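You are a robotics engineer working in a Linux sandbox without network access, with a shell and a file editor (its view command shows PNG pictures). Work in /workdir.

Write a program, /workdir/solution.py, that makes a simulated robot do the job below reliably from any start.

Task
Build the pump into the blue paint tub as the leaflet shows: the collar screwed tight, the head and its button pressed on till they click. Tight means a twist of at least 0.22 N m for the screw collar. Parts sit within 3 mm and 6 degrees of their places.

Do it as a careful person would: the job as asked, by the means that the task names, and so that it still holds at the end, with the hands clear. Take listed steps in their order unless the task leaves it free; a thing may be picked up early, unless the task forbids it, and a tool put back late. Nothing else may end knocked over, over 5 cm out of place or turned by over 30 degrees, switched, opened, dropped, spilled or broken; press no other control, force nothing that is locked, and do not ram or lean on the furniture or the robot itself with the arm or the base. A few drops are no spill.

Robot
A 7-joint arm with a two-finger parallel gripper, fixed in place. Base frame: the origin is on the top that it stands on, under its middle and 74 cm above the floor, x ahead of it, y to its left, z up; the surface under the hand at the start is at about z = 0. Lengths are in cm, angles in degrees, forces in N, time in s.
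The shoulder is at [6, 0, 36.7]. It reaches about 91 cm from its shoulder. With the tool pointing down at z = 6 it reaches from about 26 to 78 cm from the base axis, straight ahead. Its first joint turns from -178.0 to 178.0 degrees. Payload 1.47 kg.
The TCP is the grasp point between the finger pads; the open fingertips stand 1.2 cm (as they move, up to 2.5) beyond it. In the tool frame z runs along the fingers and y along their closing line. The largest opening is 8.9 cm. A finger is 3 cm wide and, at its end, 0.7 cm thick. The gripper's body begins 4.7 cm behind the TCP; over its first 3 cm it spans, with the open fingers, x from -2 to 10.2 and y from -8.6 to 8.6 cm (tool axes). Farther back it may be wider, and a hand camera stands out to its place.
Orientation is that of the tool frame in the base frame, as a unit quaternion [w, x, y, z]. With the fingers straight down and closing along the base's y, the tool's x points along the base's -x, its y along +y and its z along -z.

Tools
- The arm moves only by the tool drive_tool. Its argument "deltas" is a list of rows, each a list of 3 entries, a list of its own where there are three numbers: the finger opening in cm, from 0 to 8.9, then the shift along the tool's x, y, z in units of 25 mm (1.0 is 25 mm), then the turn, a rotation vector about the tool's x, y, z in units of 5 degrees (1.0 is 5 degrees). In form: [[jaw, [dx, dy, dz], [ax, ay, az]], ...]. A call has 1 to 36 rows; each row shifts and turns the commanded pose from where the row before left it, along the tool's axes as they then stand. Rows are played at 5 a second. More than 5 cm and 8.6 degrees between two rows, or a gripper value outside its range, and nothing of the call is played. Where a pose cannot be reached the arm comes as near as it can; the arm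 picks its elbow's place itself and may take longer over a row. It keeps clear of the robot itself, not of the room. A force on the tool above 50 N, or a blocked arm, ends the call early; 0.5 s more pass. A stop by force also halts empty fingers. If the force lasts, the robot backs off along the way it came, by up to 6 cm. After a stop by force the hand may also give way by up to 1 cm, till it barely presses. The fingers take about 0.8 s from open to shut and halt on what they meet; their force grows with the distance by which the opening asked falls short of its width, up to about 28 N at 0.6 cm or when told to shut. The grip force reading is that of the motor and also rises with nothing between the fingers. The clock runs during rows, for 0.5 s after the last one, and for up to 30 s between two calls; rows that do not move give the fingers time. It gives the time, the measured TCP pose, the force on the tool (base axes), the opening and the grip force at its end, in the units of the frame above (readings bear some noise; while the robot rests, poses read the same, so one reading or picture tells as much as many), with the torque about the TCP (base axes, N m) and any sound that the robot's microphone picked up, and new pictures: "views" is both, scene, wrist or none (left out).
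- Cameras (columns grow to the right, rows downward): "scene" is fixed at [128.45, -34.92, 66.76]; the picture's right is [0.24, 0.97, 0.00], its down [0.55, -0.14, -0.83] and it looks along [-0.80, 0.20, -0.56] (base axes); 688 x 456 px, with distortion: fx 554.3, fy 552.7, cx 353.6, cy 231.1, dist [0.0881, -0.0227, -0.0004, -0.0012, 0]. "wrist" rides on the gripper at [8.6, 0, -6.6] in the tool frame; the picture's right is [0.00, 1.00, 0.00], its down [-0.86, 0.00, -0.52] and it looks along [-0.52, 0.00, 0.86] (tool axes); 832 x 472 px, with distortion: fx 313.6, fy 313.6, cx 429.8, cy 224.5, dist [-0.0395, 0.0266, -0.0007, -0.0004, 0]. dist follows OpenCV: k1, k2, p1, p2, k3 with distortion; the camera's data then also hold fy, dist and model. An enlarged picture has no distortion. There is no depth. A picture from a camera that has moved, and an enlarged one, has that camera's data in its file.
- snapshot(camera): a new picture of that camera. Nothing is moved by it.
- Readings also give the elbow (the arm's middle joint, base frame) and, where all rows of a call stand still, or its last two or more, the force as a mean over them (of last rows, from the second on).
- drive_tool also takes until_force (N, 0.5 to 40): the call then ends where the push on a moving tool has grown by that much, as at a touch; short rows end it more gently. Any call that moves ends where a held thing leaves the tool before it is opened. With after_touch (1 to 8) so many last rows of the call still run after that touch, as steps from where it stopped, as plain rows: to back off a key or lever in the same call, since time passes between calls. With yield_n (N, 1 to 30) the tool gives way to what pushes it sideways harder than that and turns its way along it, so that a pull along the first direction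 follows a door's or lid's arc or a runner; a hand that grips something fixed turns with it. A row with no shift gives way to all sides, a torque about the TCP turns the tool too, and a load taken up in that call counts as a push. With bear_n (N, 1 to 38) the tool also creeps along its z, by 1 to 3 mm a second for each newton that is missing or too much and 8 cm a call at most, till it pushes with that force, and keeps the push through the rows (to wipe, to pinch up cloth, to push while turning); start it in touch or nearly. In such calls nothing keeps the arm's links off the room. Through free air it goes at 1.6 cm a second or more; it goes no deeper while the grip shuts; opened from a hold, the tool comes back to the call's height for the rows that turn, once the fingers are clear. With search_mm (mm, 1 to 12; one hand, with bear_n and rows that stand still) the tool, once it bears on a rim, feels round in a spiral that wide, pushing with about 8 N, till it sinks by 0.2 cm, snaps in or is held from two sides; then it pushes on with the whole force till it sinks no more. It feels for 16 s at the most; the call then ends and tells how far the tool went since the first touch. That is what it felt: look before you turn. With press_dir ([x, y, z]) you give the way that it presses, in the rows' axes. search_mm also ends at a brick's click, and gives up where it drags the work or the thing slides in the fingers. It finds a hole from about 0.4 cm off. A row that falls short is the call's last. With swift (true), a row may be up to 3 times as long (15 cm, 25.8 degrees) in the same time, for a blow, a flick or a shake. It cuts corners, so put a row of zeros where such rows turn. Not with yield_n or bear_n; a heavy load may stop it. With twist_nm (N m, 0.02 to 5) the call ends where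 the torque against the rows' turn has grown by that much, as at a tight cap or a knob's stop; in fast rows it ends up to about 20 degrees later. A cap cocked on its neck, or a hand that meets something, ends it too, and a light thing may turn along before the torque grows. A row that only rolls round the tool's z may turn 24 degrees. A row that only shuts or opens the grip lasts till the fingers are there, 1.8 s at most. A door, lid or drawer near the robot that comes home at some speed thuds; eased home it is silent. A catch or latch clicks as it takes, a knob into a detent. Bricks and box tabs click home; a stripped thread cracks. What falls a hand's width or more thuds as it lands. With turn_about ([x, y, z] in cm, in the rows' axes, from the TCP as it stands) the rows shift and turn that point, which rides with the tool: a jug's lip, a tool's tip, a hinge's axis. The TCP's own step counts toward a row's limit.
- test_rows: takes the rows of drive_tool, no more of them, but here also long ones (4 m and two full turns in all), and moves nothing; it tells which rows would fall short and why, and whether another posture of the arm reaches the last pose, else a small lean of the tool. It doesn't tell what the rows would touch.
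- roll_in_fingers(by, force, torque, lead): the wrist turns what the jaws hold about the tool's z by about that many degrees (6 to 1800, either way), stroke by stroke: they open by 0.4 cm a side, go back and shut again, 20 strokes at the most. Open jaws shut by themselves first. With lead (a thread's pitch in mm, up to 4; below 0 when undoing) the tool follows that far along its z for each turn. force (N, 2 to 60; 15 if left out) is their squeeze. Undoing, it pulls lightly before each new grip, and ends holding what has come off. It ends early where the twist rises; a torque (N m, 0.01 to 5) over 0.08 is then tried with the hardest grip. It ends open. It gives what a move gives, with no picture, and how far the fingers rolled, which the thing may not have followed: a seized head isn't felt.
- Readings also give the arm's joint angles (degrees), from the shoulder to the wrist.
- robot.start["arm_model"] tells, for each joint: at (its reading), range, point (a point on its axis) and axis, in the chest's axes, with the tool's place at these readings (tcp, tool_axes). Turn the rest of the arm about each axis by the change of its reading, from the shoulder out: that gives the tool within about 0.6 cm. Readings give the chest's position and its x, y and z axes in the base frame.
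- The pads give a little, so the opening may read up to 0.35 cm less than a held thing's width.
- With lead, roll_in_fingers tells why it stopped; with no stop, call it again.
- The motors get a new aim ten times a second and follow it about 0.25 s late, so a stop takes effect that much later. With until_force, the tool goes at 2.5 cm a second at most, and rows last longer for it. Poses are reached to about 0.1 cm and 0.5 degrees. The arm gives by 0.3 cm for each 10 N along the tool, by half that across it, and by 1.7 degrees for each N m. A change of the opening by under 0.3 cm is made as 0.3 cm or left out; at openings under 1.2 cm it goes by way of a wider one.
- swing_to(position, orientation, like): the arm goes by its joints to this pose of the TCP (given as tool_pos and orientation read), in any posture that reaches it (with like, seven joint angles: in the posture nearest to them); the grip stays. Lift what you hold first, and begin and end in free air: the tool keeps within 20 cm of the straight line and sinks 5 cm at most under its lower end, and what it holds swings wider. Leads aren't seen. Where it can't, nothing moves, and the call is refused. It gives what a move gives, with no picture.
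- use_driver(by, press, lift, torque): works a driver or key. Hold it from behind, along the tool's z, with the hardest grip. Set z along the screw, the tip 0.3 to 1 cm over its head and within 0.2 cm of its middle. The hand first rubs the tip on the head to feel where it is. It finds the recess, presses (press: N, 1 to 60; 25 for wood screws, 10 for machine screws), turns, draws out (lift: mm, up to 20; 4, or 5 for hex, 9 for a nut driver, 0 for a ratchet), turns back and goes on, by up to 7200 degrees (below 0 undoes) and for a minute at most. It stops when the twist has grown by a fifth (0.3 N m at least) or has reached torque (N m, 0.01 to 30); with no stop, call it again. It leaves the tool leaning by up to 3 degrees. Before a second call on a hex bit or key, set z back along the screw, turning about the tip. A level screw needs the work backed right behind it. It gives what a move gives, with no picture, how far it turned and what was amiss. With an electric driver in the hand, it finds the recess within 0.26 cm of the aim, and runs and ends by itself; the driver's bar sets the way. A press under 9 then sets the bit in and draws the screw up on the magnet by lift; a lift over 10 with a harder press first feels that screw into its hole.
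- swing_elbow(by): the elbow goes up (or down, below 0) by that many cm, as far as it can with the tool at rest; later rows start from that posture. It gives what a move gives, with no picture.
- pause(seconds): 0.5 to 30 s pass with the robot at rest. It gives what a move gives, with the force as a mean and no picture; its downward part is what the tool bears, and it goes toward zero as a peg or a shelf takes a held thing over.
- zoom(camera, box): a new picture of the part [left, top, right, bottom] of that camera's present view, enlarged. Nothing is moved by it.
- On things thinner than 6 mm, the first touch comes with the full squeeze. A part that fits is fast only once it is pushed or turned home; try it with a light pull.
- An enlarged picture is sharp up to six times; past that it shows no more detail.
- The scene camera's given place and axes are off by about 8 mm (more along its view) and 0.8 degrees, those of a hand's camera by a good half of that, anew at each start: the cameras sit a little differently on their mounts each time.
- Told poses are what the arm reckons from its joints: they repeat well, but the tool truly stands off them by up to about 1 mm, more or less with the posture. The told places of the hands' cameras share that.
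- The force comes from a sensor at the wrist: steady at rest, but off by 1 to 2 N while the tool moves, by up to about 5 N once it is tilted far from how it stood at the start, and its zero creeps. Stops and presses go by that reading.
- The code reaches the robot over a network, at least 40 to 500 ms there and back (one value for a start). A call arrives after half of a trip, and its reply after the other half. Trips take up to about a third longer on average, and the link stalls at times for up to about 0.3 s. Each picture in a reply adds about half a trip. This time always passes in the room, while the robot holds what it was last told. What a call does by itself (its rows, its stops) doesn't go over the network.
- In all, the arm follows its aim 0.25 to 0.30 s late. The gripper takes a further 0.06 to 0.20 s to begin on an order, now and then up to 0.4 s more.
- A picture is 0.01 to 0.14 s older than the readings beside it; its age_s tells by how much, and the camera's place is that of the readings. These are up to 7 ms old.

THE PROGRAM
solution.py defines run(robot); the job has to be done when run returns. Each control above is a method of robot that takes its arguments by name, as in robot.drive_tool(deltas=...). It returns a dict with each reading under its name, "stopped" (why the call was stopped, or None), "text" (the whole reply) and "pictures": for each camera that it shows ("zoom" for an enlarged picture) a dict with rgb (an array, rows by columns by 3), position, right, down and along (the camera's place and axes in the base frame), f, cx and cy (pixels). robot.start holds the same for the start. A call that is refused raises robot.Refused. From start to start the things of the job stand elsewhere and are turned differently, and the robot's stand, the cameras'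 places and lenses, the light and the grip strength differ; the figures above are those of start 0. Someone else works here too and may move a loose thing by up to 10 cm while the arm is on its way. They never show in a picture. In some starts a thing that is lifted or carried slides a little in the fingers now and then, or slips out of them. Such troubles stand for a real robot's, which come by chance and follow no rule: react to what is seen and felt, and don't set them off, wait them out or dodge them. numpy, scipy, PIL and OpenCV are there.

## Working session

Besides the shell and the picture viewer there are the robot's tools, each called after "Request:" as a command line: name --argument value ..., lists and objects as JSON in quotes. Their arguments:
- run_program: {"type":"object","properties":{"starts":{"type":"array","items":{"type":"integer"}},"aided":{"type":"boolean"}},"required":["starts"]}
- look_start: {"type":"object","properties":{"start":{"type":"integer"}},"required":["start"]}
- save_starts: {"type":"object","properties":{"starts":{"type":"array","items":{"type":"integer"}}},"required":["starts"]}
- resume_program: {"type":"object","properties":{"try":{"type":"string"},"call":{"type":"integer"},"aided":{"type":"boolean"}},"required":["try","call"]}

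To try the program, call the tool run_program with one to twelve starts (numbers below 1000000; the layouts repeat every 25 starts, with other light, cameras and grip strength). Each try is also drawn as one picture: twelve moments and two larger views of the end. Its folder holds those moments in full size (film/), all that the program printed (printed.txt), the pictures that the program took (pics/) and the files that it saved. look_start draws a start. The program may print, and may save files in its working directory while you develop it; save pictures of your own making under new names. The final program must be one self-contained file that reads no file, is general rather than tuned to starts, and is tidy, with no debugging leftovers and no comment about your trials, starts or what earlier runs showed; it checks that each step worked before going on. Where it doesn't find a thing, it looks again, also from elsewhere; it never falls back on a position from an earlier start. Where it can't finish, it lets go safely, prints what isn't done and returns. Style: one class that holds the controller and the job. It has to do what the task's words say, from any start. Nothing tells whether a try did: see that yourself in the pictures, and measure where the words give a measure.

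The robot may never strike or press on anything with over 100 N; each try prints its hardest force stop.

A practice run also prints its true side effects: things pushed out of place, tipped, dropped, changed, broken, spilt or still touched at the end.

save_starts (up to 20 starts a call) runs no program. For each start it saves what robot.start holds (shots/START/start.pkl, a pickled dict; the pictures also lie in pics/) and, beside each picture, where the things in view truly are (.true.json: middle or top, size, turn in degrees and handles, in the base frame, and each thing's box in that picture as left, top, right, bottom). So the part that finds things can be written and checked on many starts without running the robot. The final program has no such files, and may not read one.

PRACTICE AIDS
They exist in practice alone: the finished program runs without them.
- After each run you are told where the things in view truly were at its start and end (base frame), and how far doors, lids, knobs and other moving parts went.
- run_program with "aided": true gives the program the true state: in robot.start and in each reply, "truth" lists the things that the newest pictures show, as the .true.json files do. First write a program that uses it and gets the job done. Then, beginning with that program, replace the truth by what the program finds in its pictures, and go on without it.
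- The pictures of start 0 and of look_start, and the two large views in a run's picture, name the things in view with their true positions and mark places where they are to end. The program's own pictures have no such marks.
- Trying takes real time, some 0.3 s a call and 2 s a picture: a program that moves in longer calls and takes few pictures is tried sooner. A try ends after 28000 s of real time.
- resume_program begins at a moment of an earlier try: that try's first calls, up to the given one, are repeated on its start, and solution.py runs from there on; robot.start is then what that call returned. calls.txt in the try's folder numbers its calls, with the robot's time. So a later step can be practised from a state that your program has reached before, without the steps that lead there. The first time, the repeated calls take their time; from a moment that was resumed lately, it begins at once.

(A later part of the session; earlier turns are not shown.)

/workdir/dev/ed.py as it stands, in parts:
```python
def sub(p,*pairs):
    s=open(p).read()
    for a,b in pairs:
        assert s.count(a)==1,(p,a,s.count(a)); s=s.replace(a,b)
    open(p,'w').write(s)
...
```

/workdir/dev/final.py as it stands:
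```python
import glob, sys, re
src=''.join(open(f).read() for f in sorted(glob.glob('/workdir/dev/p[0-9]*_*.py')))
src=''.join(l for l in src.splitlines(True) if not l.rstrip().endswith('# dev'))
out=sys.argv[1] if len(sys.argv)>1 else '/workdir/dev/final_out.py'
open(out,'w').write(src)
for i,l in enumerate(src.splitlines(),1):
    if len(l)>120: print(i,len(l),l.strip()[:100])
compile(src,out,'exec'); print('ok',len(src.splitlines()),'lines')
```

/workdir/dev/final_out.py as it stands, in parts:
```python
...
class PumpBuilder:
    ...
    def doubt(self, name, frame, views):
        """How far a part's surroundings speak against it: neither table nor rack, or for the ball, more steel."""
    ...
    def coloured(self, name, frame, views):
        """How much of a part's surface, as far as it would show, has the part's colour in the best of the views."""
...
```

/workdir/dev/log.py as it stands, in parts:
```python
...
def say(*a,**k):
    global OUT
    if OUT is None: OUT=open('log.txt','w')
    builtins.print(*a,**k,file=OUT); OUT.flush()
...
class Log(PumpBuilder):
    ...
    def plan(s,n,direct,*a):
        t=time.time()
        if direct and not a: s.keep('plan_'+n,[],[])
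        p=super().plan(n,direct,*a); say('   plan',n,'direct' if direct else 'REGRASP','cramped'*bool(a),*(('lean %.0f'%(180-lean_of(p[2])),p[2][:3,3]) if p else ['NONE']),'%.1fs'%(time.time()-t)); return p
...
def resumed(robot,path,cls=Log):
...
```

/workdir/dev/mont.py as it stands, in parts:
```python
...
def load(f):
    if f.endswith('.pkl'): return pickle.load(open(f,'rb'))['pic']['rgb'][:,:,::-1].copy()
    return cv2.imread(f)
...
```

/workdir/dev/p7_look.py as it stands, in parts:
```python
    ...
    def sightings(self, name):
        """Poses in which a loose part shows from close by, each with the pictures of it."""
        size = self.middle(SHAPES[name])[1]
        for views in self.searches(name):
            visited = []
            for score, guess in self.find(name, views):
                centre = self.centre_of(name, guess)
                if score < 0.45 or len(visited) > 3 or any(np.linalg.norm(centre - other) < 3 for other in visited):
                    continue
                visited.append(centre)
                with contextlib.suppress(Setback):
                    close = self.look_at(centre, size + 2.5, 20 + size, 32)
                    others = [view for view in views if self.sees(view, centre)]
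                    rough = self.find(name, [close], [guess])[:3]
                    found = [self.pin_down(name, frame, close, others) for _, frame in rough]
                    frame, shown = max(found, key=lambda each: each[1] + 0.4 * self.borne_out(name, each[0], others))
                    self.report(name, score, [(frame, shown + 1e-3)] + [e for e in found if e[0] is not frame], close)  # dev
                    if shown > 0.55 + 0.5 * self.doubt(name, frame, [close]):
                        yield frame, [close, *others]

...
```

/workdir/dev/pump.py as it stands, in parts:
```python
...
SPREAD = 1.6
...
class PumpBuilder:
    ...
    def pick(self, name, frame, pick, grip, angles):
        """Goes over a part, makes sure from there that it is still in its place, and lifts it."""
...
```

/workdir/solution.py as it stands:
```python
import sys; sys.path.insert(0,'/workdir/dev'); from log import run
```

```bash
cd /workdir; for k in "locate piston" "pick piston" "held piston" "seated piston"; do echo == $k; cat runs/02[3-9]*/log.txt runs/030*/log.txt 2>/dev/null| grep -h "$k" | sed -E 's/^\[[^]]*\] //' | awk '{print $0}' | cut -c1-150 | sort -k3,5 | (if [ "$k" = "locate piston" ]; then awk '{print $4}' | tr -d "[',]" | sort | tr '\n' ' '; else cat | head -14; fi); echo; done
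```

```text
== locate piston
0.59@0 0.63@0 0.71@0 0.72@0 0.73@0 0.76@0 0.76@0 0.77@0 0.79@0 0.82@0 0.85@0 0.87@0 0.87@0 0.88@0 0.88@0 0.89@0 0.90@0 0.91@0 0.91@0 0.91@0 0.92@0 0.92@0 0.92@0 0.93@0 0.94@0 0.94@0 0.94@0 0.95@0 0.95@0 0.97@0 
== pick piston
pick piston sup 0.77 d 0.08 err [-0.18 -0.04 -0.09] lean 0/0 tool lean 10
pick piston sup 0.83 d 0.07 err [ 0.15  0.14 -0.07] lean 0/0 tool lean 0
pick piston sup 0.84 d 0.07 err [-0.06  0.   -0.05] lean 0/0 tool lean 20
pick piston sup 0.85 d 0.06 err [ 0.15  0.07 -0.08] lean 0/0 tool lean 20
pick piston sup 0.85 d 0.09 err [ 0.   -0.05 -0.02] lean 0/0 tool lean 0
pick piston sup 0.88 d 0.03 err [-0.04  0.05 -0.02] lean 0/0 tool lean 0
pick piston sup 0.89 d 0.05 err [ 0.02  0.05 -0.06] lean 0/0 tool lean 10
pick piston sup 0.90 d 0.07 err [-0.06  0.01 -0.02] lean 0/0 tool lean 0
pick piston sup 0.90 d 0.09 err [-0.15 -0.01 -0.15] lean 0/0 tool lean 0
pick piston sup 0.91 d 0.01 err [-0.   -0.14 -0.06] lean 0/0 tool lean 0
pick piston sup 0.91 d 0.03 err [-0.01 -0.1  -0.09] lean 0/0 tool lean 10
pick piston sup 0.91 d 0.04 err [ 0.03  0.1  -0.01] lean 0/0 tool lean 0
pick piston sup 0.91 d 0.04 err [ 0.12  0.04 -0.1 ] lean 0/0 tool lean 0
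pick piston sup 0.91 d 0.05 err [ 0.    0.04 -0.1 ] lean 0/0 tool lean 0

== held piston
held piston sup ['0.50', '0.58'] err [ 0.04  0.05 -0.11] lean 0/0 slid [ 0.  -0.1  0. ] [ 0. -0.  0.] | barrel err [ 0.05  0.01 -0.17] lean 0/0
held piston sup ['0.54', '0.45'] err [ 0.12 -0.22  0.02] lean 0/0 slid [ 0.   -0.09  0.  ] [-0.  0. -0.] | barrel err [ 0.15 -0.28  0.03] lean 0/0
held piston sup ['0.56', '0.40'] err [-0.05 -0.06  0.01] lean 0/0 slid [0.   0.01 0.  ] [ 0.  0. -0.] | barrel err [ 0.01 -0.01 -0.09] lean 0/0
held piston sup ['0.57', '0.74'] err [-0.11  0.06  0.02] lean 0/0 slid [0.   0.03 0.05] [0. 0. 0.] | barrel err [0.07 0.02 0.11] lean 0/0
held piston sup ['0.60', '0.59'] err [ 0.    0.02 -0.06] lean 0/0 slid [0.  0.1 0. ] [ 0.  0. -0.] | barrel err [ 0.07 -0.14 -0.  ] lean 0/0
held piston sup ['0.64', '0.68'] err [ 0.02 -0.02  0.06] lean 0/0 slid [-0.   -0.   -0.07] [-0. -0.  0.] | barrel err [-0.13  0.02  0.08] lean 0/0
held piston sup ['0.65', '0.38'] err [-0.01 -0.05  0.09] lean 0/0 slid [-0.    0.04 -0.  ] [ 0. -0. -0.] | barrel err [-0.07 -0.07  0.02] lean 0/0
held piston sup ['0.67', '0.42'] err [ 0.06  0.   -0.36] lean 6/0 slid [-0.02  0.19  0.35] [-0.4 -5.5  0.1] | barrel err [ 0.18 -0.04 -0.1 ] lean 0/0
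held piston sup ['0.67', '0.65'] err [ 0.01 -0.07 -0.05] lean 0/0 slid [-0.   -0.02  0.06] [-0. -0.  0.] | barrel err [ 0.02 -0.15 -0.04] lean 0/0
held piston sup ['0.68', '0.32'] err [ 0.11  0.02 -0.38] lean 0/6 slid [-0.    0.01  0.  ] [-0.  0.  0.] | barrel err [ 0.19  0.01 -0.12] lean 0/0
held piston sup ['0.69', '0.47'] err [0.1  0.01 0.09] lean 0/0 slid [ 0. -0.  0.] [-0.  0.  0.] | barrel err [ 0.26 -0.07  0.1 ] lean 0/0
held piston sup ['0.69', '0.69'] err [ 0.03  0.05 -0.04] lean 0/0 slid [-0.    0.04  0.  ] [0. 0. 0.] | barrel err [ 0.03  0.02 -0.  ] lean 0/0
held piston sup ['0.73', '0.52'] err [ 0.05  0.02 -0.04] lean 0/0 slid [ 0.   -0.03  0.  ] [-0.  0. -0.] | barrel err [ 0.11  0.01 -0.01] lean 0/0
held piston sup ['0.74', '0.47'] err [-0.1   0.02 -0.12] lean 0/0 slid [-0.    0.04 -0.  ] [-0. -0.  0.] | barrel err [-0.1  -0.03 -0.12] lean 0/0

== seated piston
seated piston 0.82/0.79 [-0.08 -0.13 12.45] err [ 0.01 -0.11 -0.1 ] lean 0/0
seated piston 0.85/0.84 [ 0.06  0.09 12.34] err [ 0.09  0.11 -0.21] lean 0/0
seated piston 0.86/0.73 [-0.03  0.02 12.34] err [ 0.01  0.   -0.21] lean 0/0
seated piston 0.87/0.72 [-0.04 -0.08 12.56] err [ 0.06 -0.13  0.01] lean 1/0
seated piston 0.87/0.89 [-0.01  0.01 12.49] err [ 0.04  0.1  -0.06] lean 0/0
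seated piston 0.89/0.80 [-0.04  0.   12.5 ] err [-0.05 -0.05 -0.05] lean 1/0
seated piston 0.89/0.87 [-0.06  0.02 12.44] err [-0.04  0.1  -0.11] lean 0/0
seated piston 0.90/0.57 [ 0.07 -0.02 12.66] err [0.12 0.06 0.11] lean 0/0
seated piston 0.90/0.74 [ 0.09 -0.1  12.55] err [-0.02 -0.02  0.  ] lean 1/0
seated piston 0.90/0.77 [-0.11 -0.05 12.41] err [ 0.01 -0.02 -0.14] lean 0/0
seated piston 0.90/0.81 [-0.05  0.   12.51] err [ 0.17 -0.25 -0.04] lean 0/0
seated piston 0.91/0.80 [ 0.09  0.06 12.45] err [-0.02 -0.13 -0.1 ] lean 0/0
seated piston 0.91/0.86 [-0.03 -0.08 12.4 ] err [ 0.17 -0.09 -0.15] lean 0/0
seated piston 0.92/0.75 [ 0.01 -0.02 12.58] err [-0.05 -0.31  0.03] lean 0/0
```

```bash
cd /workdir/dev; cat ed.py; python - <<'E'
from ed import *
sub('p7_look.py',('''                    if shown > 0.55 + 0.5 * self.doubt(name, frame, [close]):
''','''                    if name == "piston":  # yellow makes faint edges on wood, and nothing else is yellow
                        shown += 0.2 * self.coloured(name, frame, [close])
                    if shown > 0.55 + 0.5 * self.doubt(name, frame, [close]):
'''))
E
OMP_NUM_THREADS=1 python -c "import ov" && python final.py && wc -l final_out.py
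```

```text
def sub(p,*pairs):
    s=open(p).read()
    for a,b in pairs:
        assert s.count(a)==1,(p,a,s.count(a)); s=s.replace(a,b)
    open(p,'w').write(s)
def cut(p,a,b,new):
    s=open(p).read(); i=s.index(a); j=s.index(b,i) if b else len(s); open(p,'w').write(s[:i]+new+s[j:])
ok 1797 lines
1797 final_out.py
```

Request:
run_program --starts '[78,80,82,84,88,91,93,94]' --aided true

```text
start 78: the program ran to its end; ended at 375 s after 222 calls; force stops 0; side effects: none; picture: runs/031_start78/film.png
truly, at the start (base frame, cm): blue paint tub middle [47.8, 21.1, 7.5], turned -173.0 degrees; pump barrel middle [19.8, 46.3, 1.5], turned 157.0 degrees; valve ball middle [57.7, 36.7, 0.7], turned 91.0 degrees; pump spring middle [71.0, 43.7, 2.0], turned 7.0 degrees; pump piston middle [33.4, 13.9, 4.3], turned 43.0 degrees; guide bush middle [70.4, 14.0, 1.0], turned 1.0 degrees; lock sleeve middle [62.5, 43.9, 1.3], turned -82.0 degrees; screw collar middle [42.8, 36.7, 1.5], turned -1.0 degrees; pump head middle [70.4, 37.0, 5.6], turned 86.0 degrees; blue button middle [51.0, 37.2, 0.9], turned 157.0 degrees; well rack middle [28.0, 31.0, 2.4], turned 0.0 degrees; peg rack middle [66.7, 29.2, 2.7], turned -4.0 degrees
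truly, at the end (base frame, cm): blue paint tub middle [47.8, 21.1, 7.5], turned -173.0 degrees; pump barrel middle [47.9, 21.1, 8.5], turned -133.0 degrees; pump spring middle [79.8, 39.6, 1.1], turned 66.0 degrees; guide bush middle [70.4, 14.0, 1.0], turned 1.0 degrees; lock sleeve middle [62.5, 43.9, 1.3], turned -82.0 degrees; screw collar middle [42.8, 36.7, 1.5], turned -1.0 degrees; pump head middle [70.4, 37.0, 5.6], turned 86.0 degrees; blue button middle [51.0, 37.2, 0.9], turned 157.0 degrees; peg rack middle [66.7, 29.2, 2.7], turned -4.0 degrees; leaflet middle [48.0, 57.7, 13.3], turned 0.0 degrees
[172|253|380|v23] setback: the spring is not between the fingers as it should be
[181|265|397|v29] setback: the spring can't be gripped where it lies
[189|283|432|v34] setback: the spring can't be gripped where it lies
[197|304|458|v39] setback: the spring can't be gripped where it lies
[205|322|487|v44] setback: the spring can't be gripped where it lies
[213|343|516|v49] setback: the spring can't be gripped where it lies
[221|363|539|v54] setback: the spring can't be gripped where it lies
[222|374|545|v54] ['the spring is not built in', 'the piston is not built in', 'the bush is not built in', 'the collar is not built in', 'the sleeve is not built in', 'the head is not built in', 'the button is not built in']

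start 80: the program ran to its end; ended at 799 s after 574 calls; force stops 0; side effects: none; picture: runs/031_start80/film.png
truly, at the start (base frame, cm): blue paint tub middle [30.1, 31.4, 7.5], turned -178.0 degrees; pump barrel middle [13.9, 38.8, 1.5], turned 158.0 degrees; valve ball middle [33.4, 43.9, 0.7], turned 0.0 degrees; pump spring middle [41.6, 44.4, 2.0], turned 107.0 degrees; pump piston middle [19.6, 71.5, 4.3], turned -135.0 degrees; guide bush middle [31.2, 7.6, 1.0], turned 80.0 degrees; lock sleeve middle [26.0, -3.5, 1.3], turned 139.0 degrees; screw collar middle [14.0, 62.2, 1.5], turned -62.0 degrees; pump head middle [38.7, 14.7, 5.6], turned 4.0 degrees; blue button middle [37.2, 48.8, 0.9], turned -3.0 degrees
truly, at the end (base frame, cm): blue paint tub middle [30.1, 31.4, 7.5], turned 179.0 degrees; lock sleeve middle [30.1, 31.3, 17.9], turned 95.0 degrees; screw collar middle [30.1, 31.4, 15.1], turned 138.0 degrees; pump head middle [30.2, 34.5, 21.3], turned 177.0 degrees; blue button middle [30.1, 31.3, 23.4], turned -32.0 degrees; peg rack middle [30.5, 17.3, 2.7], turned -86.0 degrees; well rack middle [31.0, 57.0, 2.4], turned -90.0 degrees; leaflet middle [56.6, 38.7, 13.3], turned -89.0 degrees
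[573|799|1184|v62] DONE

start 82: the program ran to its end; ended at 933 s after 571 calls; force stops 0; side effects: none; picture: runs/031_start82/film.png
truly, at the start (base frame, cm): blue paint tub middle [41.1, 12.5, 7.5], turned 84.0 degrees; pump barrel middle [35.8, 31.0, 1.5], turned 9.0 degrees; valve ball middle [24.7, 32.1, 0.7], turned 91.0 degrees; pump spring middle [52.6, 16.7, 2.0], turned 103.0 degrees; pump piston middle [8.9, 43.0, 4.3], turned -109.0 degrees; guide bush middle [67.6, 23.6, 1.0], turned 59.0 degrees; lock sleeve middle [71.4, 32.0, 1.3], turned -164.0 degrees; screw collar middle [2.0, 36.1, 1.5], turned 74.0 degrees; pump head middle [61.2, 39.0, 5.6], turned 90.0 degrees; blue button middle [24.9, 20.6, 0.9], turned 88.0 degrees; leaflet middle [41.3, 55.2, 13.3], turned -1.0 degrees; well rack middle [18.0, 31.0, 2.4], turned 0.0 degrees; peg rack middle [58.0, 31.0, 2.7], turned 0.0 degrees
truly, at the end (base frame, cm): blue paint tub middle [41.2, 12.3, 7.5], turned 83.0 degrees; lock sleeve middle [41.2, 12.3, 17.9], turned 137.0 degrees; screw collar middle [41.2, 12.3, 15.1], turned 131.0 degrees; pump head middle [44.3, 11.9, 21.3], turned 84.0 degrees; blue button middle [41.2, 12.3, 23.4], turned 28.0 degrees
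[571|932|1405|v61] DONE

start 84: the program ran to its end; ended at 961 s after 599 calls; force stops 0; side effects: none; picture: runs/031_start84/film.png
truly, at the start (base frame, cm): blue paint tub middle [41.6, 36.3, 7.5], turned 148.0 degrees; pump barrel middle [39.0, 14.1, 1.5], turned 176.0 degrees; valve ball middle [39.9, 22.4, 0.7], turned 171.0 degrees; pump spring middle [56.4, 31.3, 2.0], turned -19.0 degrees; pump piston middle [12.2, 45.4, 4.3], turned 16.0 degrees; guide bush middle [75.1, 31.0, 1.0], turned -169.0 degrees; lock sleeve middle [85.6, 14.7, 1.3], turned -59.0 degrees; screw collar middle [31.3, 17.6, 1.5], turned -92.0 degrees; pump head middle [67.3, 39.3, 5.6], turned 94.0 degrees; blue button middle [7.9, 40.2, 0.9], turned 50.0 degrees; well rack middle [23.0, 31.0, 2.4], turned 0.0 degrees
truly, at the end (base frame, cm): blue paint tub middle [41.7, 36.2, 7.5], turned 146.0 degrees; lock sleeve middle [41.8, 36.1, 17.9], turned -105.0 degrees; screw collar middle [41.7, 36.2, 15.1], turned 19.0 degrees; pump head middle [43.4, 38.8, 21.3], turned 148.0 degrees; blue button middle [41.8, 36.1, 23.4], turned 110.0 degrees; leaflet middle [43.0, 57.7, 13.3], turned 0.0 degrees; well rack middle [23.0, 31.0, 2.4], turned 0.0 degrees
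[151|249|373|v19] setback: the spring is not between the fingers as it should be
[599|960|1391|v66] DONE

start 88: the program ran to its end; ended at 893 s after 573 calls; force stops 0; side effects: none; picture: runs/031_start88/film.png
truly, at the start (base frame, cm): blue paint tub middle [44.8, 18.5, 7.5], turned -7.0 degrees; pump barrel middle [57.5, 24.3, 1.5], turned -178.0 degrees; valve ball middle [57.9, 8.0, 0.7], turned 94.0 degrees; pump spring middle [49.9, -1.5, 2.0], turned 83.0 degrees; pump piston middle [31.1, 19.2, 5.1], turned 98.0 degrees; guide bush middle [53.0, -9.9, 1.0], turned 10.0 degrees; lock sleeve middle [75.2, -0.3, 1.3], turned -23.0 degrees; screw collar middle [26.7, 26.8, 1.5], turned 152.0 degrees; pump head middle [72.5, 25.9, 5.6], turned 85.0 degrees; blue button middle [17.8, 11.9, 0.9], turned 73.0 degrees; well rack middle [28.8, 10.0, 2.4], turned 1.0 degrees; leaflet middle [48.0, 42.7, 13.3], turned 0.0 degrees; peg rack middle [68.6, 18.3, 2.7], turned -5.0 degrees
truly, at the end (base frame, cm): blue paint tub middle [44.7, 18.5, 7.5], turned -17.0 degrees; lock sleeve middle [44.7, 18.4, 17.9], turned -53.0 degrees; screw collar middle [44.7, 18.5, 15.1], turned -123.0 degrees; pump head middle [43.8, 15.4, 21.3], turned -18.0 degrees; blue button middle [44.7, 18.4, 23.4], turned -136.0 degrees; well rack middle [28.8, 10.0, 2.4], turned 1.0 degrees; leaflet middle [48.0, 42.7, 13.3], turned 0.0 degrees
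[573|893|1353|v61] DONE

start 91: the program ran to its end; ended at 790 s after 578 calls; force stops 0; side effects: none; picture: runs/031_start91/film.png
truly, at the start (base frame, cm): blue paint tub middle [48.0, 30.9, 7.5], turned -152.0 degrees; pump barrel middle [2.0, 34.1, 1.5], turned -67.0 degrees; valve ball middle [34.7, 14.1, 0.7], turned -78.0 degrees; pump spring middle [50.3, 10.3, 2.0], turned 99.0 degrees; pump piston middle [21.8, 22.5, 5.1], turned 135.0 degrees; guide bush middle [73.6, 22.4, 1.0], turned 93.0 degrees; lock sleeve middle [65.9, 11.5, 1.3], turned -179.0 degrees; screw collar middle [42.6, 12.4, 1.5], turned -96.0 degrees; pump head middle [66.2, 34.0, 5.6], turned 90.0 degrees; blue button middle [7.2, 27.7, 0.9], turned 45.0 degrees; leaflet middle [42.7, 52.5, 13.3], turned 0.0 degrees; well rack middle [24.7, 26.1, 2.4], turned 3.0 degrees
truly, at the end (base frame, cm): blue paint tub middle [48.0, 30.9, 7.5], turned -159.0 degrees; lock sleeve middle [48.0, 30.8, 17.9], turned 61.0 degrees; screw collar middle [48.0, 30.9, 15.1], turned 10.0 degrees; pump head middle [46.9, 33.7, 21.3], turned -160.0 degrees; blue button middle [48.0, 30.8, 23.4], turned -90.0 degrees; leaflet middle [42.7, 52.5, 13.3], turned 0.0 degrees; well rack middle [24.7, 26.1, 2.4], turned 3.0 degrees; peg rack middle [62.9, 25.9, 2.7], turned 0.0 degrees
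[578|790|1265|v63] DONE

start 93: the program ran to its end; ended at 812 s after 583 calls; force stops 0; side effects: none; picture: runs/031_start93/film.png
truly, at the start (base frame, cm): blue paint tub middle [41.8, 29.7, 7.5], turned -5.0 degrees; pump barrel middle [30.9, 42.9, 1.5], turned 62.0 degrees; pump spring middle [55.0, 20.7, 2.0], turned -86.0 degrees; pump piston middle [13.3, 51.2, 4.3], turned 79.0 degrees; guide bush middle [55.3, 32.5, 1.0], turned -163.0 degrees; lock sleeve middle [78.3, 14.6, 1.3], turned 145.0 degrees; screw collar middle [43.6, 7.6, 1.5], turned 160.0 degrees; pump head middle [67.3, 41.3, 5.6], turned 111.0 degrees; blue button middle [37.2, 17.7, 0.9], turned -54.0 degrees; well rack middle [23.0, 31.0, 2.4], turned 0.0 degrees; peg rack middle [67.1, 32.7, 2.7], turned 21.0 degrees; leaflet middle [43.0, 57.7, 13.3], turned 0.0 degrees
truly, at the end (base frame, cm): blue paint tub middle [41.8, 29.7, 7.5], turned -10.0 degrees; lock sleeve middle [41.9, 29.6, 17.9], turned 117.0 degrees; screw collar middle [41.8, 29.7, 15.1], turned -65.0 degrees; pump head middle [41.4, 26.5, 21.3], turned -9.0 degrees; blue button middle [41.9, 29.5, 23.4], turned 172.0 degrees; well rack middle [23.0, 31.0, 2.4], turned 0.0 degrees
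[583|812|1342|v60] DONE

start 94: the program ran to its end; ended at 950 s after 576 calls; force stops 0; side effects: none; picture: runs/031_start94/film.png
truly, at the start (base frame, cm): blue paint tub middle [44.1, 20.7, 7.5], turned 148.0 degrees; pump barrel middle [43.3, -3.1, 1.5], turned -177.0 degrees; valve ball middle [19.7, 28.7, 0.7], turned -36.0 degrees; pump spring middle [73.5, 38.9, 2.0], turned -143.0 degrees; pump piston middle [59.5, 23.2, 4.3], turned 91.0 degrees; guide bush middle [75.4, 16.4, 1.0], turned 10.0 degrees; lock sleeve middle [58.5, 18.9, 1.3], turned -26.0 degrees; screw collar middle [17.4, 16.0, 1.5], turned 140.0 degrees; pump head middle [70.3, 24.4, 5.6], turned 90.0 degrees; blue button middle [9.2, 27.0, 0.9], turned -61.0 degrees; well rack middle [28.0, 16.0, 2.4], turned 0.0 degrees; leaflet middle [48.0, 42.7, 13.3], turned 0.0 degrees; peg rack middle [67.0, 16.5, 2.7], turned 0.0 degrees
truly, at the end (base frame, cm): blue paint tub middle [44.0, 20.6, 7.5], turned 145.0 degrees; lock sleeve middle [44.0, 20.6, 17.9], turned -60.0 degrees; screw collar middle [44.0, 20.6, 15.1], turned 100.0 degrees; pump head middle [45.8, 23.2, 21.3], turned 145.0 degrees; blue button middle [44.0, 20.6, 23.4], turned -180.0 degrees; leaflet middle [48.0, 42.7, 13.3], turned 0.0 degrees; well rack middle [28.0, 16.0, 2.4], turned 0.0 degrees
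[138|236|344|v18] setback: the spring is no longer where it was
[575|949|1354|v65] DONE
```

```bash
cd /workdir; sed -n '/== spring/,$p' runs/031_start78/log.txt | head -40 | cut -c1-220; echo; sed -n '/== spring/,/== piston/p' runs/031_start84/log.txt | cut -c1-220; sed -n '160,175p' runs/031_start78/calls.txt | cut -c1-200; grep '==' runs/031_start82/log.txt
```

```text
[148|215|347|v19] == spring 262 232
   stack ['scene'] [-0.    0.02] 0.73 err [-0.13 -0.03 -0.01] 
[157|227|363|v20] locate spring 1.09 ['0.80@0', '0.64@92', '0.58@90'] [70.88 43.67  0.02] err [-0.12 -0.03  0.02] lean 0/0
   plan spring direct  lean 20 [0.33 0.19 4.52] 0.6s
[163|241|373|v22] pick spring sup 0.70 d 0.04 err [-0.13 -0.06  0.03] lean 0/0 tool lean 20
[172|253|380|v23] !! setback: the spring is not between the fingers as it should be
[174|258|383|v23] == spring 262 232
   stack ['scene'] [0.01 0.03] 0.31 err [-0.12 -0.02 -0.01] 
[181|265|395|v25] locate spring 0.88 ['0.68@96', '0.65@88', '0.52@0'] [81.63 38.56  1.31] err [ 0.12 -0.19  0.01] lean 96/90
   plan spring direct  NONE 0.2s
   plan spring REGRASP  NONE 0.2s
   plan spring direct cramped NONE 0.3s
   plan spring REGRASP cramped NONE 0.4s
   plan spring direct  NONE 0.2s
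   plan spring REGRASP cramped NONE 0.4s
   plan spring direct  NONE 0.2s
   plan spring REGRASP cramped NONE 0.4s
[181|265|397|v29] !! setback: the spring can't be gripped where it lies
[182|275|402|v29] == spring 262 232
   stack ['scene'] [0.   0.02] 0.67 err [-0.13 -0.03 -0.01] 
[189|283|426|v30] locate spring 0.91 ['0.79@93', '0.77@94', '0.69@89'] [81.45 38.7   1.11] err [-0.08 -0.06 -0.08] lean 93/90
   plan spring direct  NONE 1.0s
   plan spring REGRASP  NONE 0.5s
   plan spring direct cramped NONE 0.3s
   plan spring REGRASP cramped NONE 0.5s
   plan spring direct  NONE 0.2s
   plan spring REGRASP cramped NONE 0.5s
   plan spring direct  NONE 0.3s
   plan spring REGRASP cramped NONE 2.6s
[189|283|432|v34] !! setback: the spring can't be gripped where it lies
[190|297|439|v34] == spring 262 232
   stack ['scene'] [0.   0.02] 0.69 err [-0.13 -0.03 -0.01] 
[197|304|454|v35] locate spring 0.95 ['0.81@94', '0.72@95', '0.70@89'] [81.43 38.7   1.2 ] err [-0.09 -0.06 -0.04] lean 94/90
   plan spring direct  NONE 0.5s
   plan spring REGRASP  NONE 0.7s
   plan spring direct cramped NONE 0.5s
   plan spring REGRASP cramped NONE 0.6s
   plan spring direct  NONE 0.3s
   plan spring REGRASP cramped NONE 0.5s
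   plan spring direct  NONE 0.2s

[134|220|348|v15] == spring 262 246
   stack ['scene'] [-0.05 -0.01] 0.73 err [-0.04 -0.15  0.11] 
[141|229|361|v16] locate spring 0.89 ['0.68@0', '0.64@92', '0.62@93'] [56.69 30.97  0.01] err [ 0.29 -0.33  0.01] lean 0/0
   plan spring direct  lean 0 [0.   0.   4.11] 0.6s
[145|239|368|v18] pick spring sup 0.78 d 0.47 err [-0.1  -0.06  0.  ] lean 0/0 tool lean 0
[151|249|373|v19] !! setback: the spring is not between the fingers as it should be
[153|255|376|v19] == spring 262 246
   stack ['scene'] [-0.06  0.02] 0.79 err [-0.05 -0.12  0.11] 
[160|264|390|v20] locate spring 1.08 ['0.81@0', '0.64@87', '0.71@96'] [54.28 36.06  0.03] err [-0.02 -0.14  0.03] lean 0/0
   plan spring direct  lean 0 [ 0.   -0.    4.11] 0.7s
[165|276|399|v22] pick spring sup 0.74 d 0.14 err [ 0.11 -0.14  0.06] lean 0/0 tool lean 0
   stack ['scene'] [-0.05  0.  ] 0.82 err [-0.04 -0.14  0.11] 
   stack ['wrist', 'scene'] [-0.04 -0.03] 0.60 err [-0.03 -0.17  0.11] 
[184|302|424|v23] held spring sup ['0.47', '0.61'] err [-0.2  -0.05  0.08] lean 0/0 slid [0.   0.01 0.  ] [-0. -0. -0.] | barrel err [-0.01 -0.12  0.1 ] lean 0/0
   entry [0. 0.] z 14.15 [ 0.  -0.2  0.1] None
   lowered z 14.14 want 14.16 [0.  0.  0.2] None
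   stack ['wrist', 'scene'] [ 0.02 -0.01] 0.62 err [-0.01 -0.19  0.11] 
[198|320|443|v24] bore spring sup 0.97 share 0.22
[198|320|443|v25] == piston 262 246
160 237.6 s swing_to
161 239.7 s swing_to
162 240.7 s pause
163 240.8 s zoom
164 242.5 s drive_tool
165 244.1 s drive_tool
166 244.9 s drive_tool
167 247.3 s drive_tool
168 248.1 s drive_tool
169 248.9 s drive_tool
170 249.7 s drive_tool
171 250.9 s drive_tool
172 252.6 s drive_tool
173 254.0 s drive_tool
174 257.8 s drive_tool
175 257.9 s zoom
[36|59|203|v2] == barrel 262 245
[85|165|304|v8] == ball 262 246
[127|223|353|v14] == spring 262 246
[171|288|419|v20] == piston 262 246
[216|349|485|v26] == bush 262 246
[261|414|558|v32] == collar 262 246
[366|646|887|v39] == sleeve 262 246
[418|718|966|v46] == head 262 246
[490|820|1227|v53] == button 262 246
```

```bash
cd /workdir; ls runs/031_start78 runs/031_start78/film runs/031_start78/pics | head -120; cat dev/mont.py
```

```text
runs/031_start78:
calls.txt
film
film.png
log.txt
pics
printed.txt
solution.py
start.pkl
v001_survey.pkl
v002_begin_barrel.pkl
v003_loc_barrel.pkl
v003_loc_barrel_0.jpg
v004_plan_barrel.pkl
v005_pick_barrel.pkl
v005_pick_barrel_0.jpg
v006_loc_barrel.pkl
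v006_loc_barrel_0.jpg
v007_plan_barrel.pkl
v008_pick_barrel.pkl
v008_pick_barrel_0.jpg
v009_stack.pkl
v009_stack_0.jpg
v010_held_barrel.pkl
v010_held_barrel_0.jpg
v010_held_barrel_1.jpg
v011_held_barrel.pkl
v011_held_barrel_0.jpg
v011_held_barrel_1.jpg
v012_seat_barrel.pkl
v012_seat_barrel_0.jpg
v012_seat_barrel_1.jpg
v013_begin_ball.pkl
v014_loc_ball.pkl
v014_loc_ball_0.jpg
v015_plan_ball.pkl
v016_pick_ball.pkl
v016_pick_ball_0.jpg
v017_held_ball.pkl
v017_held_ball_0.jpg
v017_held_ball_1.jpg
v018_bore_ball.pkl
v018_bore_ball_0.jpg
v019_begin_spring.pkl
v020_loc_spring.pkl
v020_loc_spring_0.jpg
v021_plan_spring.pkl
v022_pick_spring.pkl
v022_pick_spring_0.jpg
v023_begin_spring.pkl
v024_stack.pkl
v024_stack_0.jpg
v025_loc_spring.pkl
v025_loc_spring_0.jpg
v026_plan_spring.pkl
v027_plan_spring.pkl
v028_plan_spring.pkl
v029_begin_spring.pkl
v030_loc_spring.pkl
v030_loc_spring_0.jpg
v031_plan_spring.pkl
v032_plan_spring.pkl
v033_plan_spring.pkl
v034_begin_spring.pkl
v035_loc_spring.pkl
v035_loc_spring_0.jpg
v036_plan_spring.pkl
v037_plan_spring.pkl
v038_plan_spring.pkl
v039_begin_spring.pkl
v040_loc_spring.pkl
v040_loc_spring_0.jpg
v041_plan_spring.pkl
v042_plan_spring.pkl
v043_plan_spring.pkl
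v044_begin_spring.pkl
v045_loc_spring.pkl
v045_loc_spring_0.jpg
v046_plan_spring.pkl
v047_plan_spring.pkl
v048_plan_spring.pkl
v049_begin_spring.pkl
v050_loc_spring.pkl
v050_loc_spring_0.jpg
v051_plan_spring.pkl
v052_plan_spring.pkl
v053_plan_spring.pkl

runs/031_start78/film:
00_0s.png
01_21s.png
02_41s.png
03_86s.png
04_105s.png
05_128s.png
06_162s.png
07_192s.png
08_226s.png
09_265s.png
10_315s.png
11_375s.png

runs/031_start78/pics:
000_scene.json
000_scene.png
000_wrist.json
000_wrist.png
001_zoom.json
001_zoom.png
005_zoom.json
005_zoom.png
008_zoom.json
008_zoom.png
012_zoom.json
012_zoom.png
015_zoom.json
015_zoom.png
019_zoom.json
019_zoom.png
020_zoom.json
import sys, cv2, numpy as np, pickle, os
def load(f):
    if f.endswith('.pkl'): return pickle.load(open(f,'rb'))['pic']['rgb'][:,:,::-1].copy()
    return cv2.imread(f)
def mont(fs,cols=3,w=520,crop=1.0,out='/workdir/viz/a.png',label=True):
    ims=[]
    for f in fs:
        im=load(f) if isinstance(f,str) else f
        H,W=im.shape[:2]; c=int(W*(1-crop)/2); im=im[:,c:W-c]
        im=cv2.resize(im,(w,int(round(im.shape[0]*w/im.shape[1]))),interpolation=cv2.INTER_AREA)
        if label and isinstance(f,str): cv2.putText(im,os.path.basename(f)[:-4],(4,14),0,.5,(0,255,255),1)
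        ims.append(im)
    h=max(i.shape[0] for i in ims); ims=[cv2.copyMakeBorder(i,0,h-i.shape[0],0,0,0) for i in ims]
    while len(ims)%cols: ims.append(np.zeros_like(ims[0]))
    cv2.imwrite(out,np.vstack([np.hstack(ims[i:i+cols]) for i in range(0,len(ims),cols)]))
if __name__=='__main__': mont(sys.argv[4:],int(sys.argv[1]),int(sys.argv[2]),float(sys.argv[3]))
```

View /workdir/runs/031_start78/film.png

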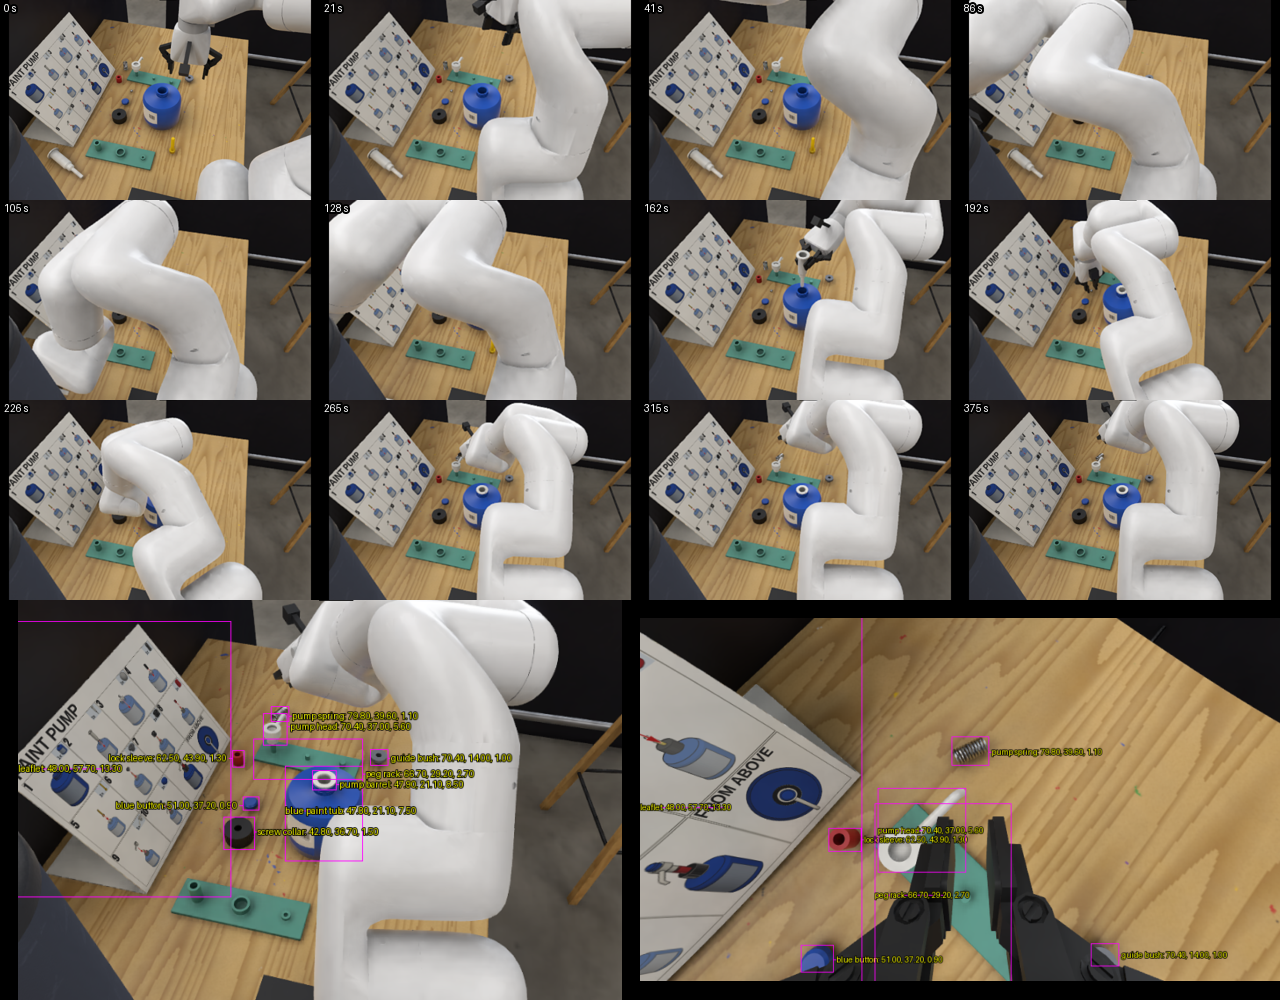

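```bash
cd /workdir; cat dev/rdrop.py; cat dev/cfg.json; python dev/mont.py 2 640 1 runs/031_start78/v020_loc_spring_0.jpg runs/031_start78/v022_pick_spring_0.jpg
```

```text
from log import *
import json
CFG=json.load(open('/workdir/dev/cfg.json'))
class Drop(Log):
    """Forces drops: jobs maps a part to a list of (mode, tilt, height)."""
    jobs=CFG['jobs']
    def pick(s,n,*a):
        todo=s.jobs.get(n); mode=todo[0][0] if todo else None
        if mode=='early':
            glide=s.glide
            def short(T,speed=10,**k):
                if s.held and speed==6: s.glide=glide; return glide(raised(s.tool,todo[0][2]),6)
                return glide(T,speed,**k)
            s.glide=short
        try: super().pick(n,*a)
        finally: s.__dict__.pop('glide',None)
        if not todo: return
        mode,tilt,up=todo.pop(0)
        if mode=='none': return
        if mode in('table','roll','side'):
            sp=s.free_spots()[0]; yaws=np.arange(0,360,15.)
            F=hand_frame(yaws,tilt,sp+8*UP) if mode=='table' else hand_frame(yaws,0,sp+12*UP)@pose(turn=(tilt,0,0))
            if mode=='side': F=hand_frame(yaws,80,sp+12*UP)@spin(tilt)
            A,C=s.rate(F,s.width,4,[n]); s.travel_to_best(raised(F,4),A,C)
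            low=min(s.lowest(n,s.things[n])-up,s.hand_room(s.tool[None],s.width+2,[n])[0] if 0 else (moved(s.tool,s.hand_spheres(s.width+2)[:,:3])[:,2]-s.hand_spheres(s.width+2)[:,3]).min()-.5)
            s.glide(raised(s.tool,-low))
        say(s.stamp(),'FORCED DROP',n,mode,tilt,s.things[n][:3,3].round(1),'low %.1f'%s.lowest(n,s.things[n]))
        z=[[0,0,0],[0,0,0]]
        s.robot.drive_tool(deltas=[[min(8.9,s.width+2),*z]]*3); s.glide(raised(s.tool,5)) if 0 else None
        up_=(s.tool[2,:3]*.8).tolist(); s.robot.drive_tool(deltas=[[min(8.9,s.width+2),up_,[0,0,0]]]*3); s.robot.drive_tool(deltas=[[0,*z]]*3)
        s.drive([STILL])
def run(robot):
    b=resumed(robot,glob.glob(CFG['pkl'])[0],Drop)
    try:
        for n in STEPS:
            if n in b.built or n not in CFG['steps']: continue
            b.tried,b.near_seat,b.clicked=[],False,False
            if not b.persist(b.build_in,n): pump.print('FAILED',n); b.give_up(); return
        if 'spout' in CFG['steps']: pump.print('spout',b.persist(b.aim_spout))
        pump.print('DONE')
    except Exception: pump.print(traceback.format_exc())
{"pkl":"/workdir/runs/025_start58/v046_begin_head.pkl","steps":["head","button","spout"],"jobs":{"head":[["table",80,2]],"button":[["roll",75,4]]}}
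```

View /workdir/viz/a.png

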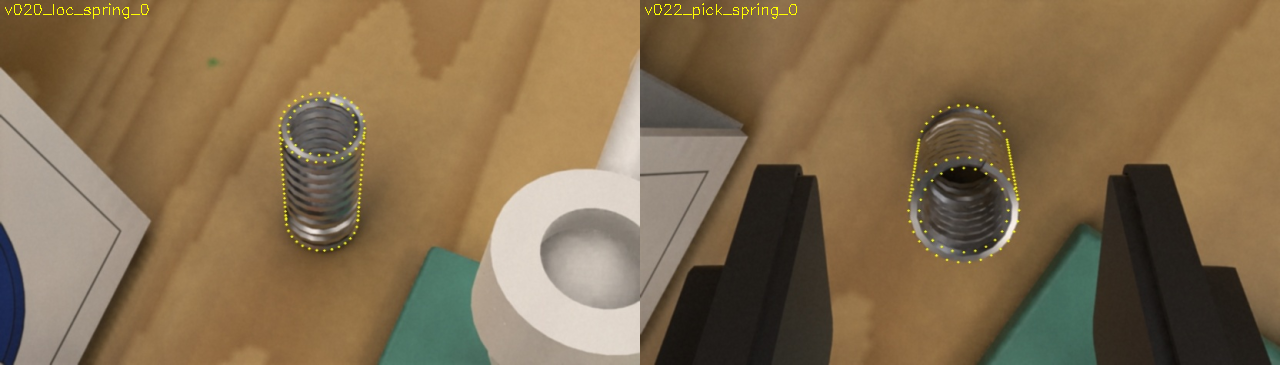

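```bash
cd /workdir; cat > dev/pr3.py <<'E'
from log import *
class P(Log):
    def drive(s,rows,**k):
        r=super().drive(rows,**k)
        rd=s.reading
        o=s.robot.snapshot(camera='wrist')
        t=[t for t in o.get('truth',[]) if 'spring' in t['name']]
        say(s.calls,len(rows),k,rd['tool_pos'],rd['gripper_width'],rd['force'],rd['stopped'],rd.get('heard'),t and (t[0]['centre'],t[0]['tilt']))
        return r
def run(robot):
    b=resumed(robot,'/workdir/runs/031_start78/v021_plan_spring.pkl',P)
    b.opening=2.04+SPREAD
    g=b.plan('spring',True)
    D=pickle.load(open('/workdir/runs/031_start78/v022_pick_spring.pkl','rb'))
    b.sights=[]
    b.travel=lambda *a: None
    try: b.pick('spring',*g)
    except Setback as e: say('setback',e)
E
echo "import sys; sys.path.insert(0,'/workdir/dev'); from pr3 import run" > solution.py
```

```text
(no output)
```

Request:
resume_program --try "031_start78" --call 162 --aided true

```text
start 78: the program ran to its end; ended at 256 s after 22 calls; force stops 0; side effects: none; picture: runs/032_start78/film.png
truly, at the start (base frame, cm): blue paint tub middle [47.8, 21.1, 7.5], turned -173.0 degrees; pump barrel middle [19.8, 46.3, 1.5], turned 157.0 degrees; valve ball middle [57.7, 36.7, 0.7], turned 91.0 degrees; pump spring middle [71.0, 43.7, 2.0], turned 7.0 degrees; pump piston middle [33.4, 13.9, 4.3], turned 43.0 degrees; guide bush middle [70.4, 14.0, 1.0], turned 1.0 degrees; lock sleeve middle [62.5, 43.9, 1.3], turned -82.0 degrees; screw collar middle [42.8, 36.7, 1.5], turned -1.0 degrees; pump head middle [70.4, 37.0, 5.6], turned 86.0 degrees; blue button middle [51.0, 37.2, 0.9], turned 157.0 degrees; well rack middle [28.0, 31.0, 2.4], turned 0.0 degrees; peg rack middle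 [66.7, 29.2, 2.7], turned -4.0 degrees
truly, at the end (base frame, cm): blue paint tub middle [47.8, 21.1, 7.5], turned -173.0 degrees; pump spring middle [79.8, 39.6, 1.1], turned 66.0 degrees; lock sleeve middle [62.5, 43.9, 1.3], turned -82.0 degrees; screw collar middle [42.8, 36.7, 1.5], turned -1.0 degrees; pump head middle [70.4, 37.0, 5.6], turned 86.0 degrees; blue button middle [51.0, 37.2, 0.9], turned 157.0 degrees; peg rack middle [66.7, 29.2, 2.7], turned -4.0 degrees; leaflet middle [48.0, 57.7, 13.3], turned 0.0 degrees
```

```bash
cd /workdir; cat runs/032_start78/log.txt | cut -c1-250; ls runs/032_start78/pics | grep png
```

```text
   plan spring direct  lean 20 [0.33 0.19 4.52] 0.5s
3 2 {} [71.2, 43.85, 10.6] 3.65 [-0.8, 0.1, 0.3] None None ([71.0, 43.7, 2.0], 0)
[4|244|5|v2] pick spring sup 0.76 d 0.04 err [-0.14 -0.06  0.01] lean 0/0 tool lean 20
6 1 {} [71.2, 43.83, 10.52] 3.65 [-0.2, 0.1, 0.2] None None ([71.0, 43.7, 2.0], 0)
   MOVED spring [71.0, 43.7, 2.0] [79.8, 39.6, 1.1] 7.0 66.0 7
8 1 {} [71.21, 43.84, 10.46] 3.65 [-0.8, -0.1, 0.3] None None ([79.8, 39.6, 1.1], 90)
10 1 {} [71.18, 43.79, 10.59] 3.65 [-0.9, 0.1, 0.1] None None ([79.8, 39.6, 1.1], 90)
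12 3 {'until_force': 6} [71.15, 43.86, 6.04] 3.65 [-0.9, 0.1, 0.2] None None ([79.8, 39.6, 1.1], 90)
14 1 {} [71.21, 43.83, 5.97] 3.65 [-0.8, -0.1, 0.3] None None ([79.8, 39.6, 1.1], 90)
16 1 {} [71.22, 43.83, 6.05] 3.65 [-1.1, -0.3, 0.2] None None ([79.8, 39.6, 1.1], 90)
18 1 {} [71.11, 43.83, 6.03] 3.65 [-0.7, 0.0, -0.1] None None ([79.8, 39.6, 1.1], 90)
20 1 {'until_force': 5} [71.19, 43.82, 4.4] 3.65 [-0.7, -0.2, 0.4] None None ([79.8, 39.6, 1.1], 90)
22 2 {} [71.2, 43.81, 4.52] 0.0 [-0.9, -0.2, 0.1] None None ([79.8, 39.6, 1.1], 90)
setback the spring is not between the fingers as it should be
192_wrist.png
193_zoom.png
195_wrist.png
197_wrist.png
199_wrist.png
201_wrist.png
204_wrist.png
206_wrist.png
208_wrist.png
210_wrist.png
212_wrist.png
```

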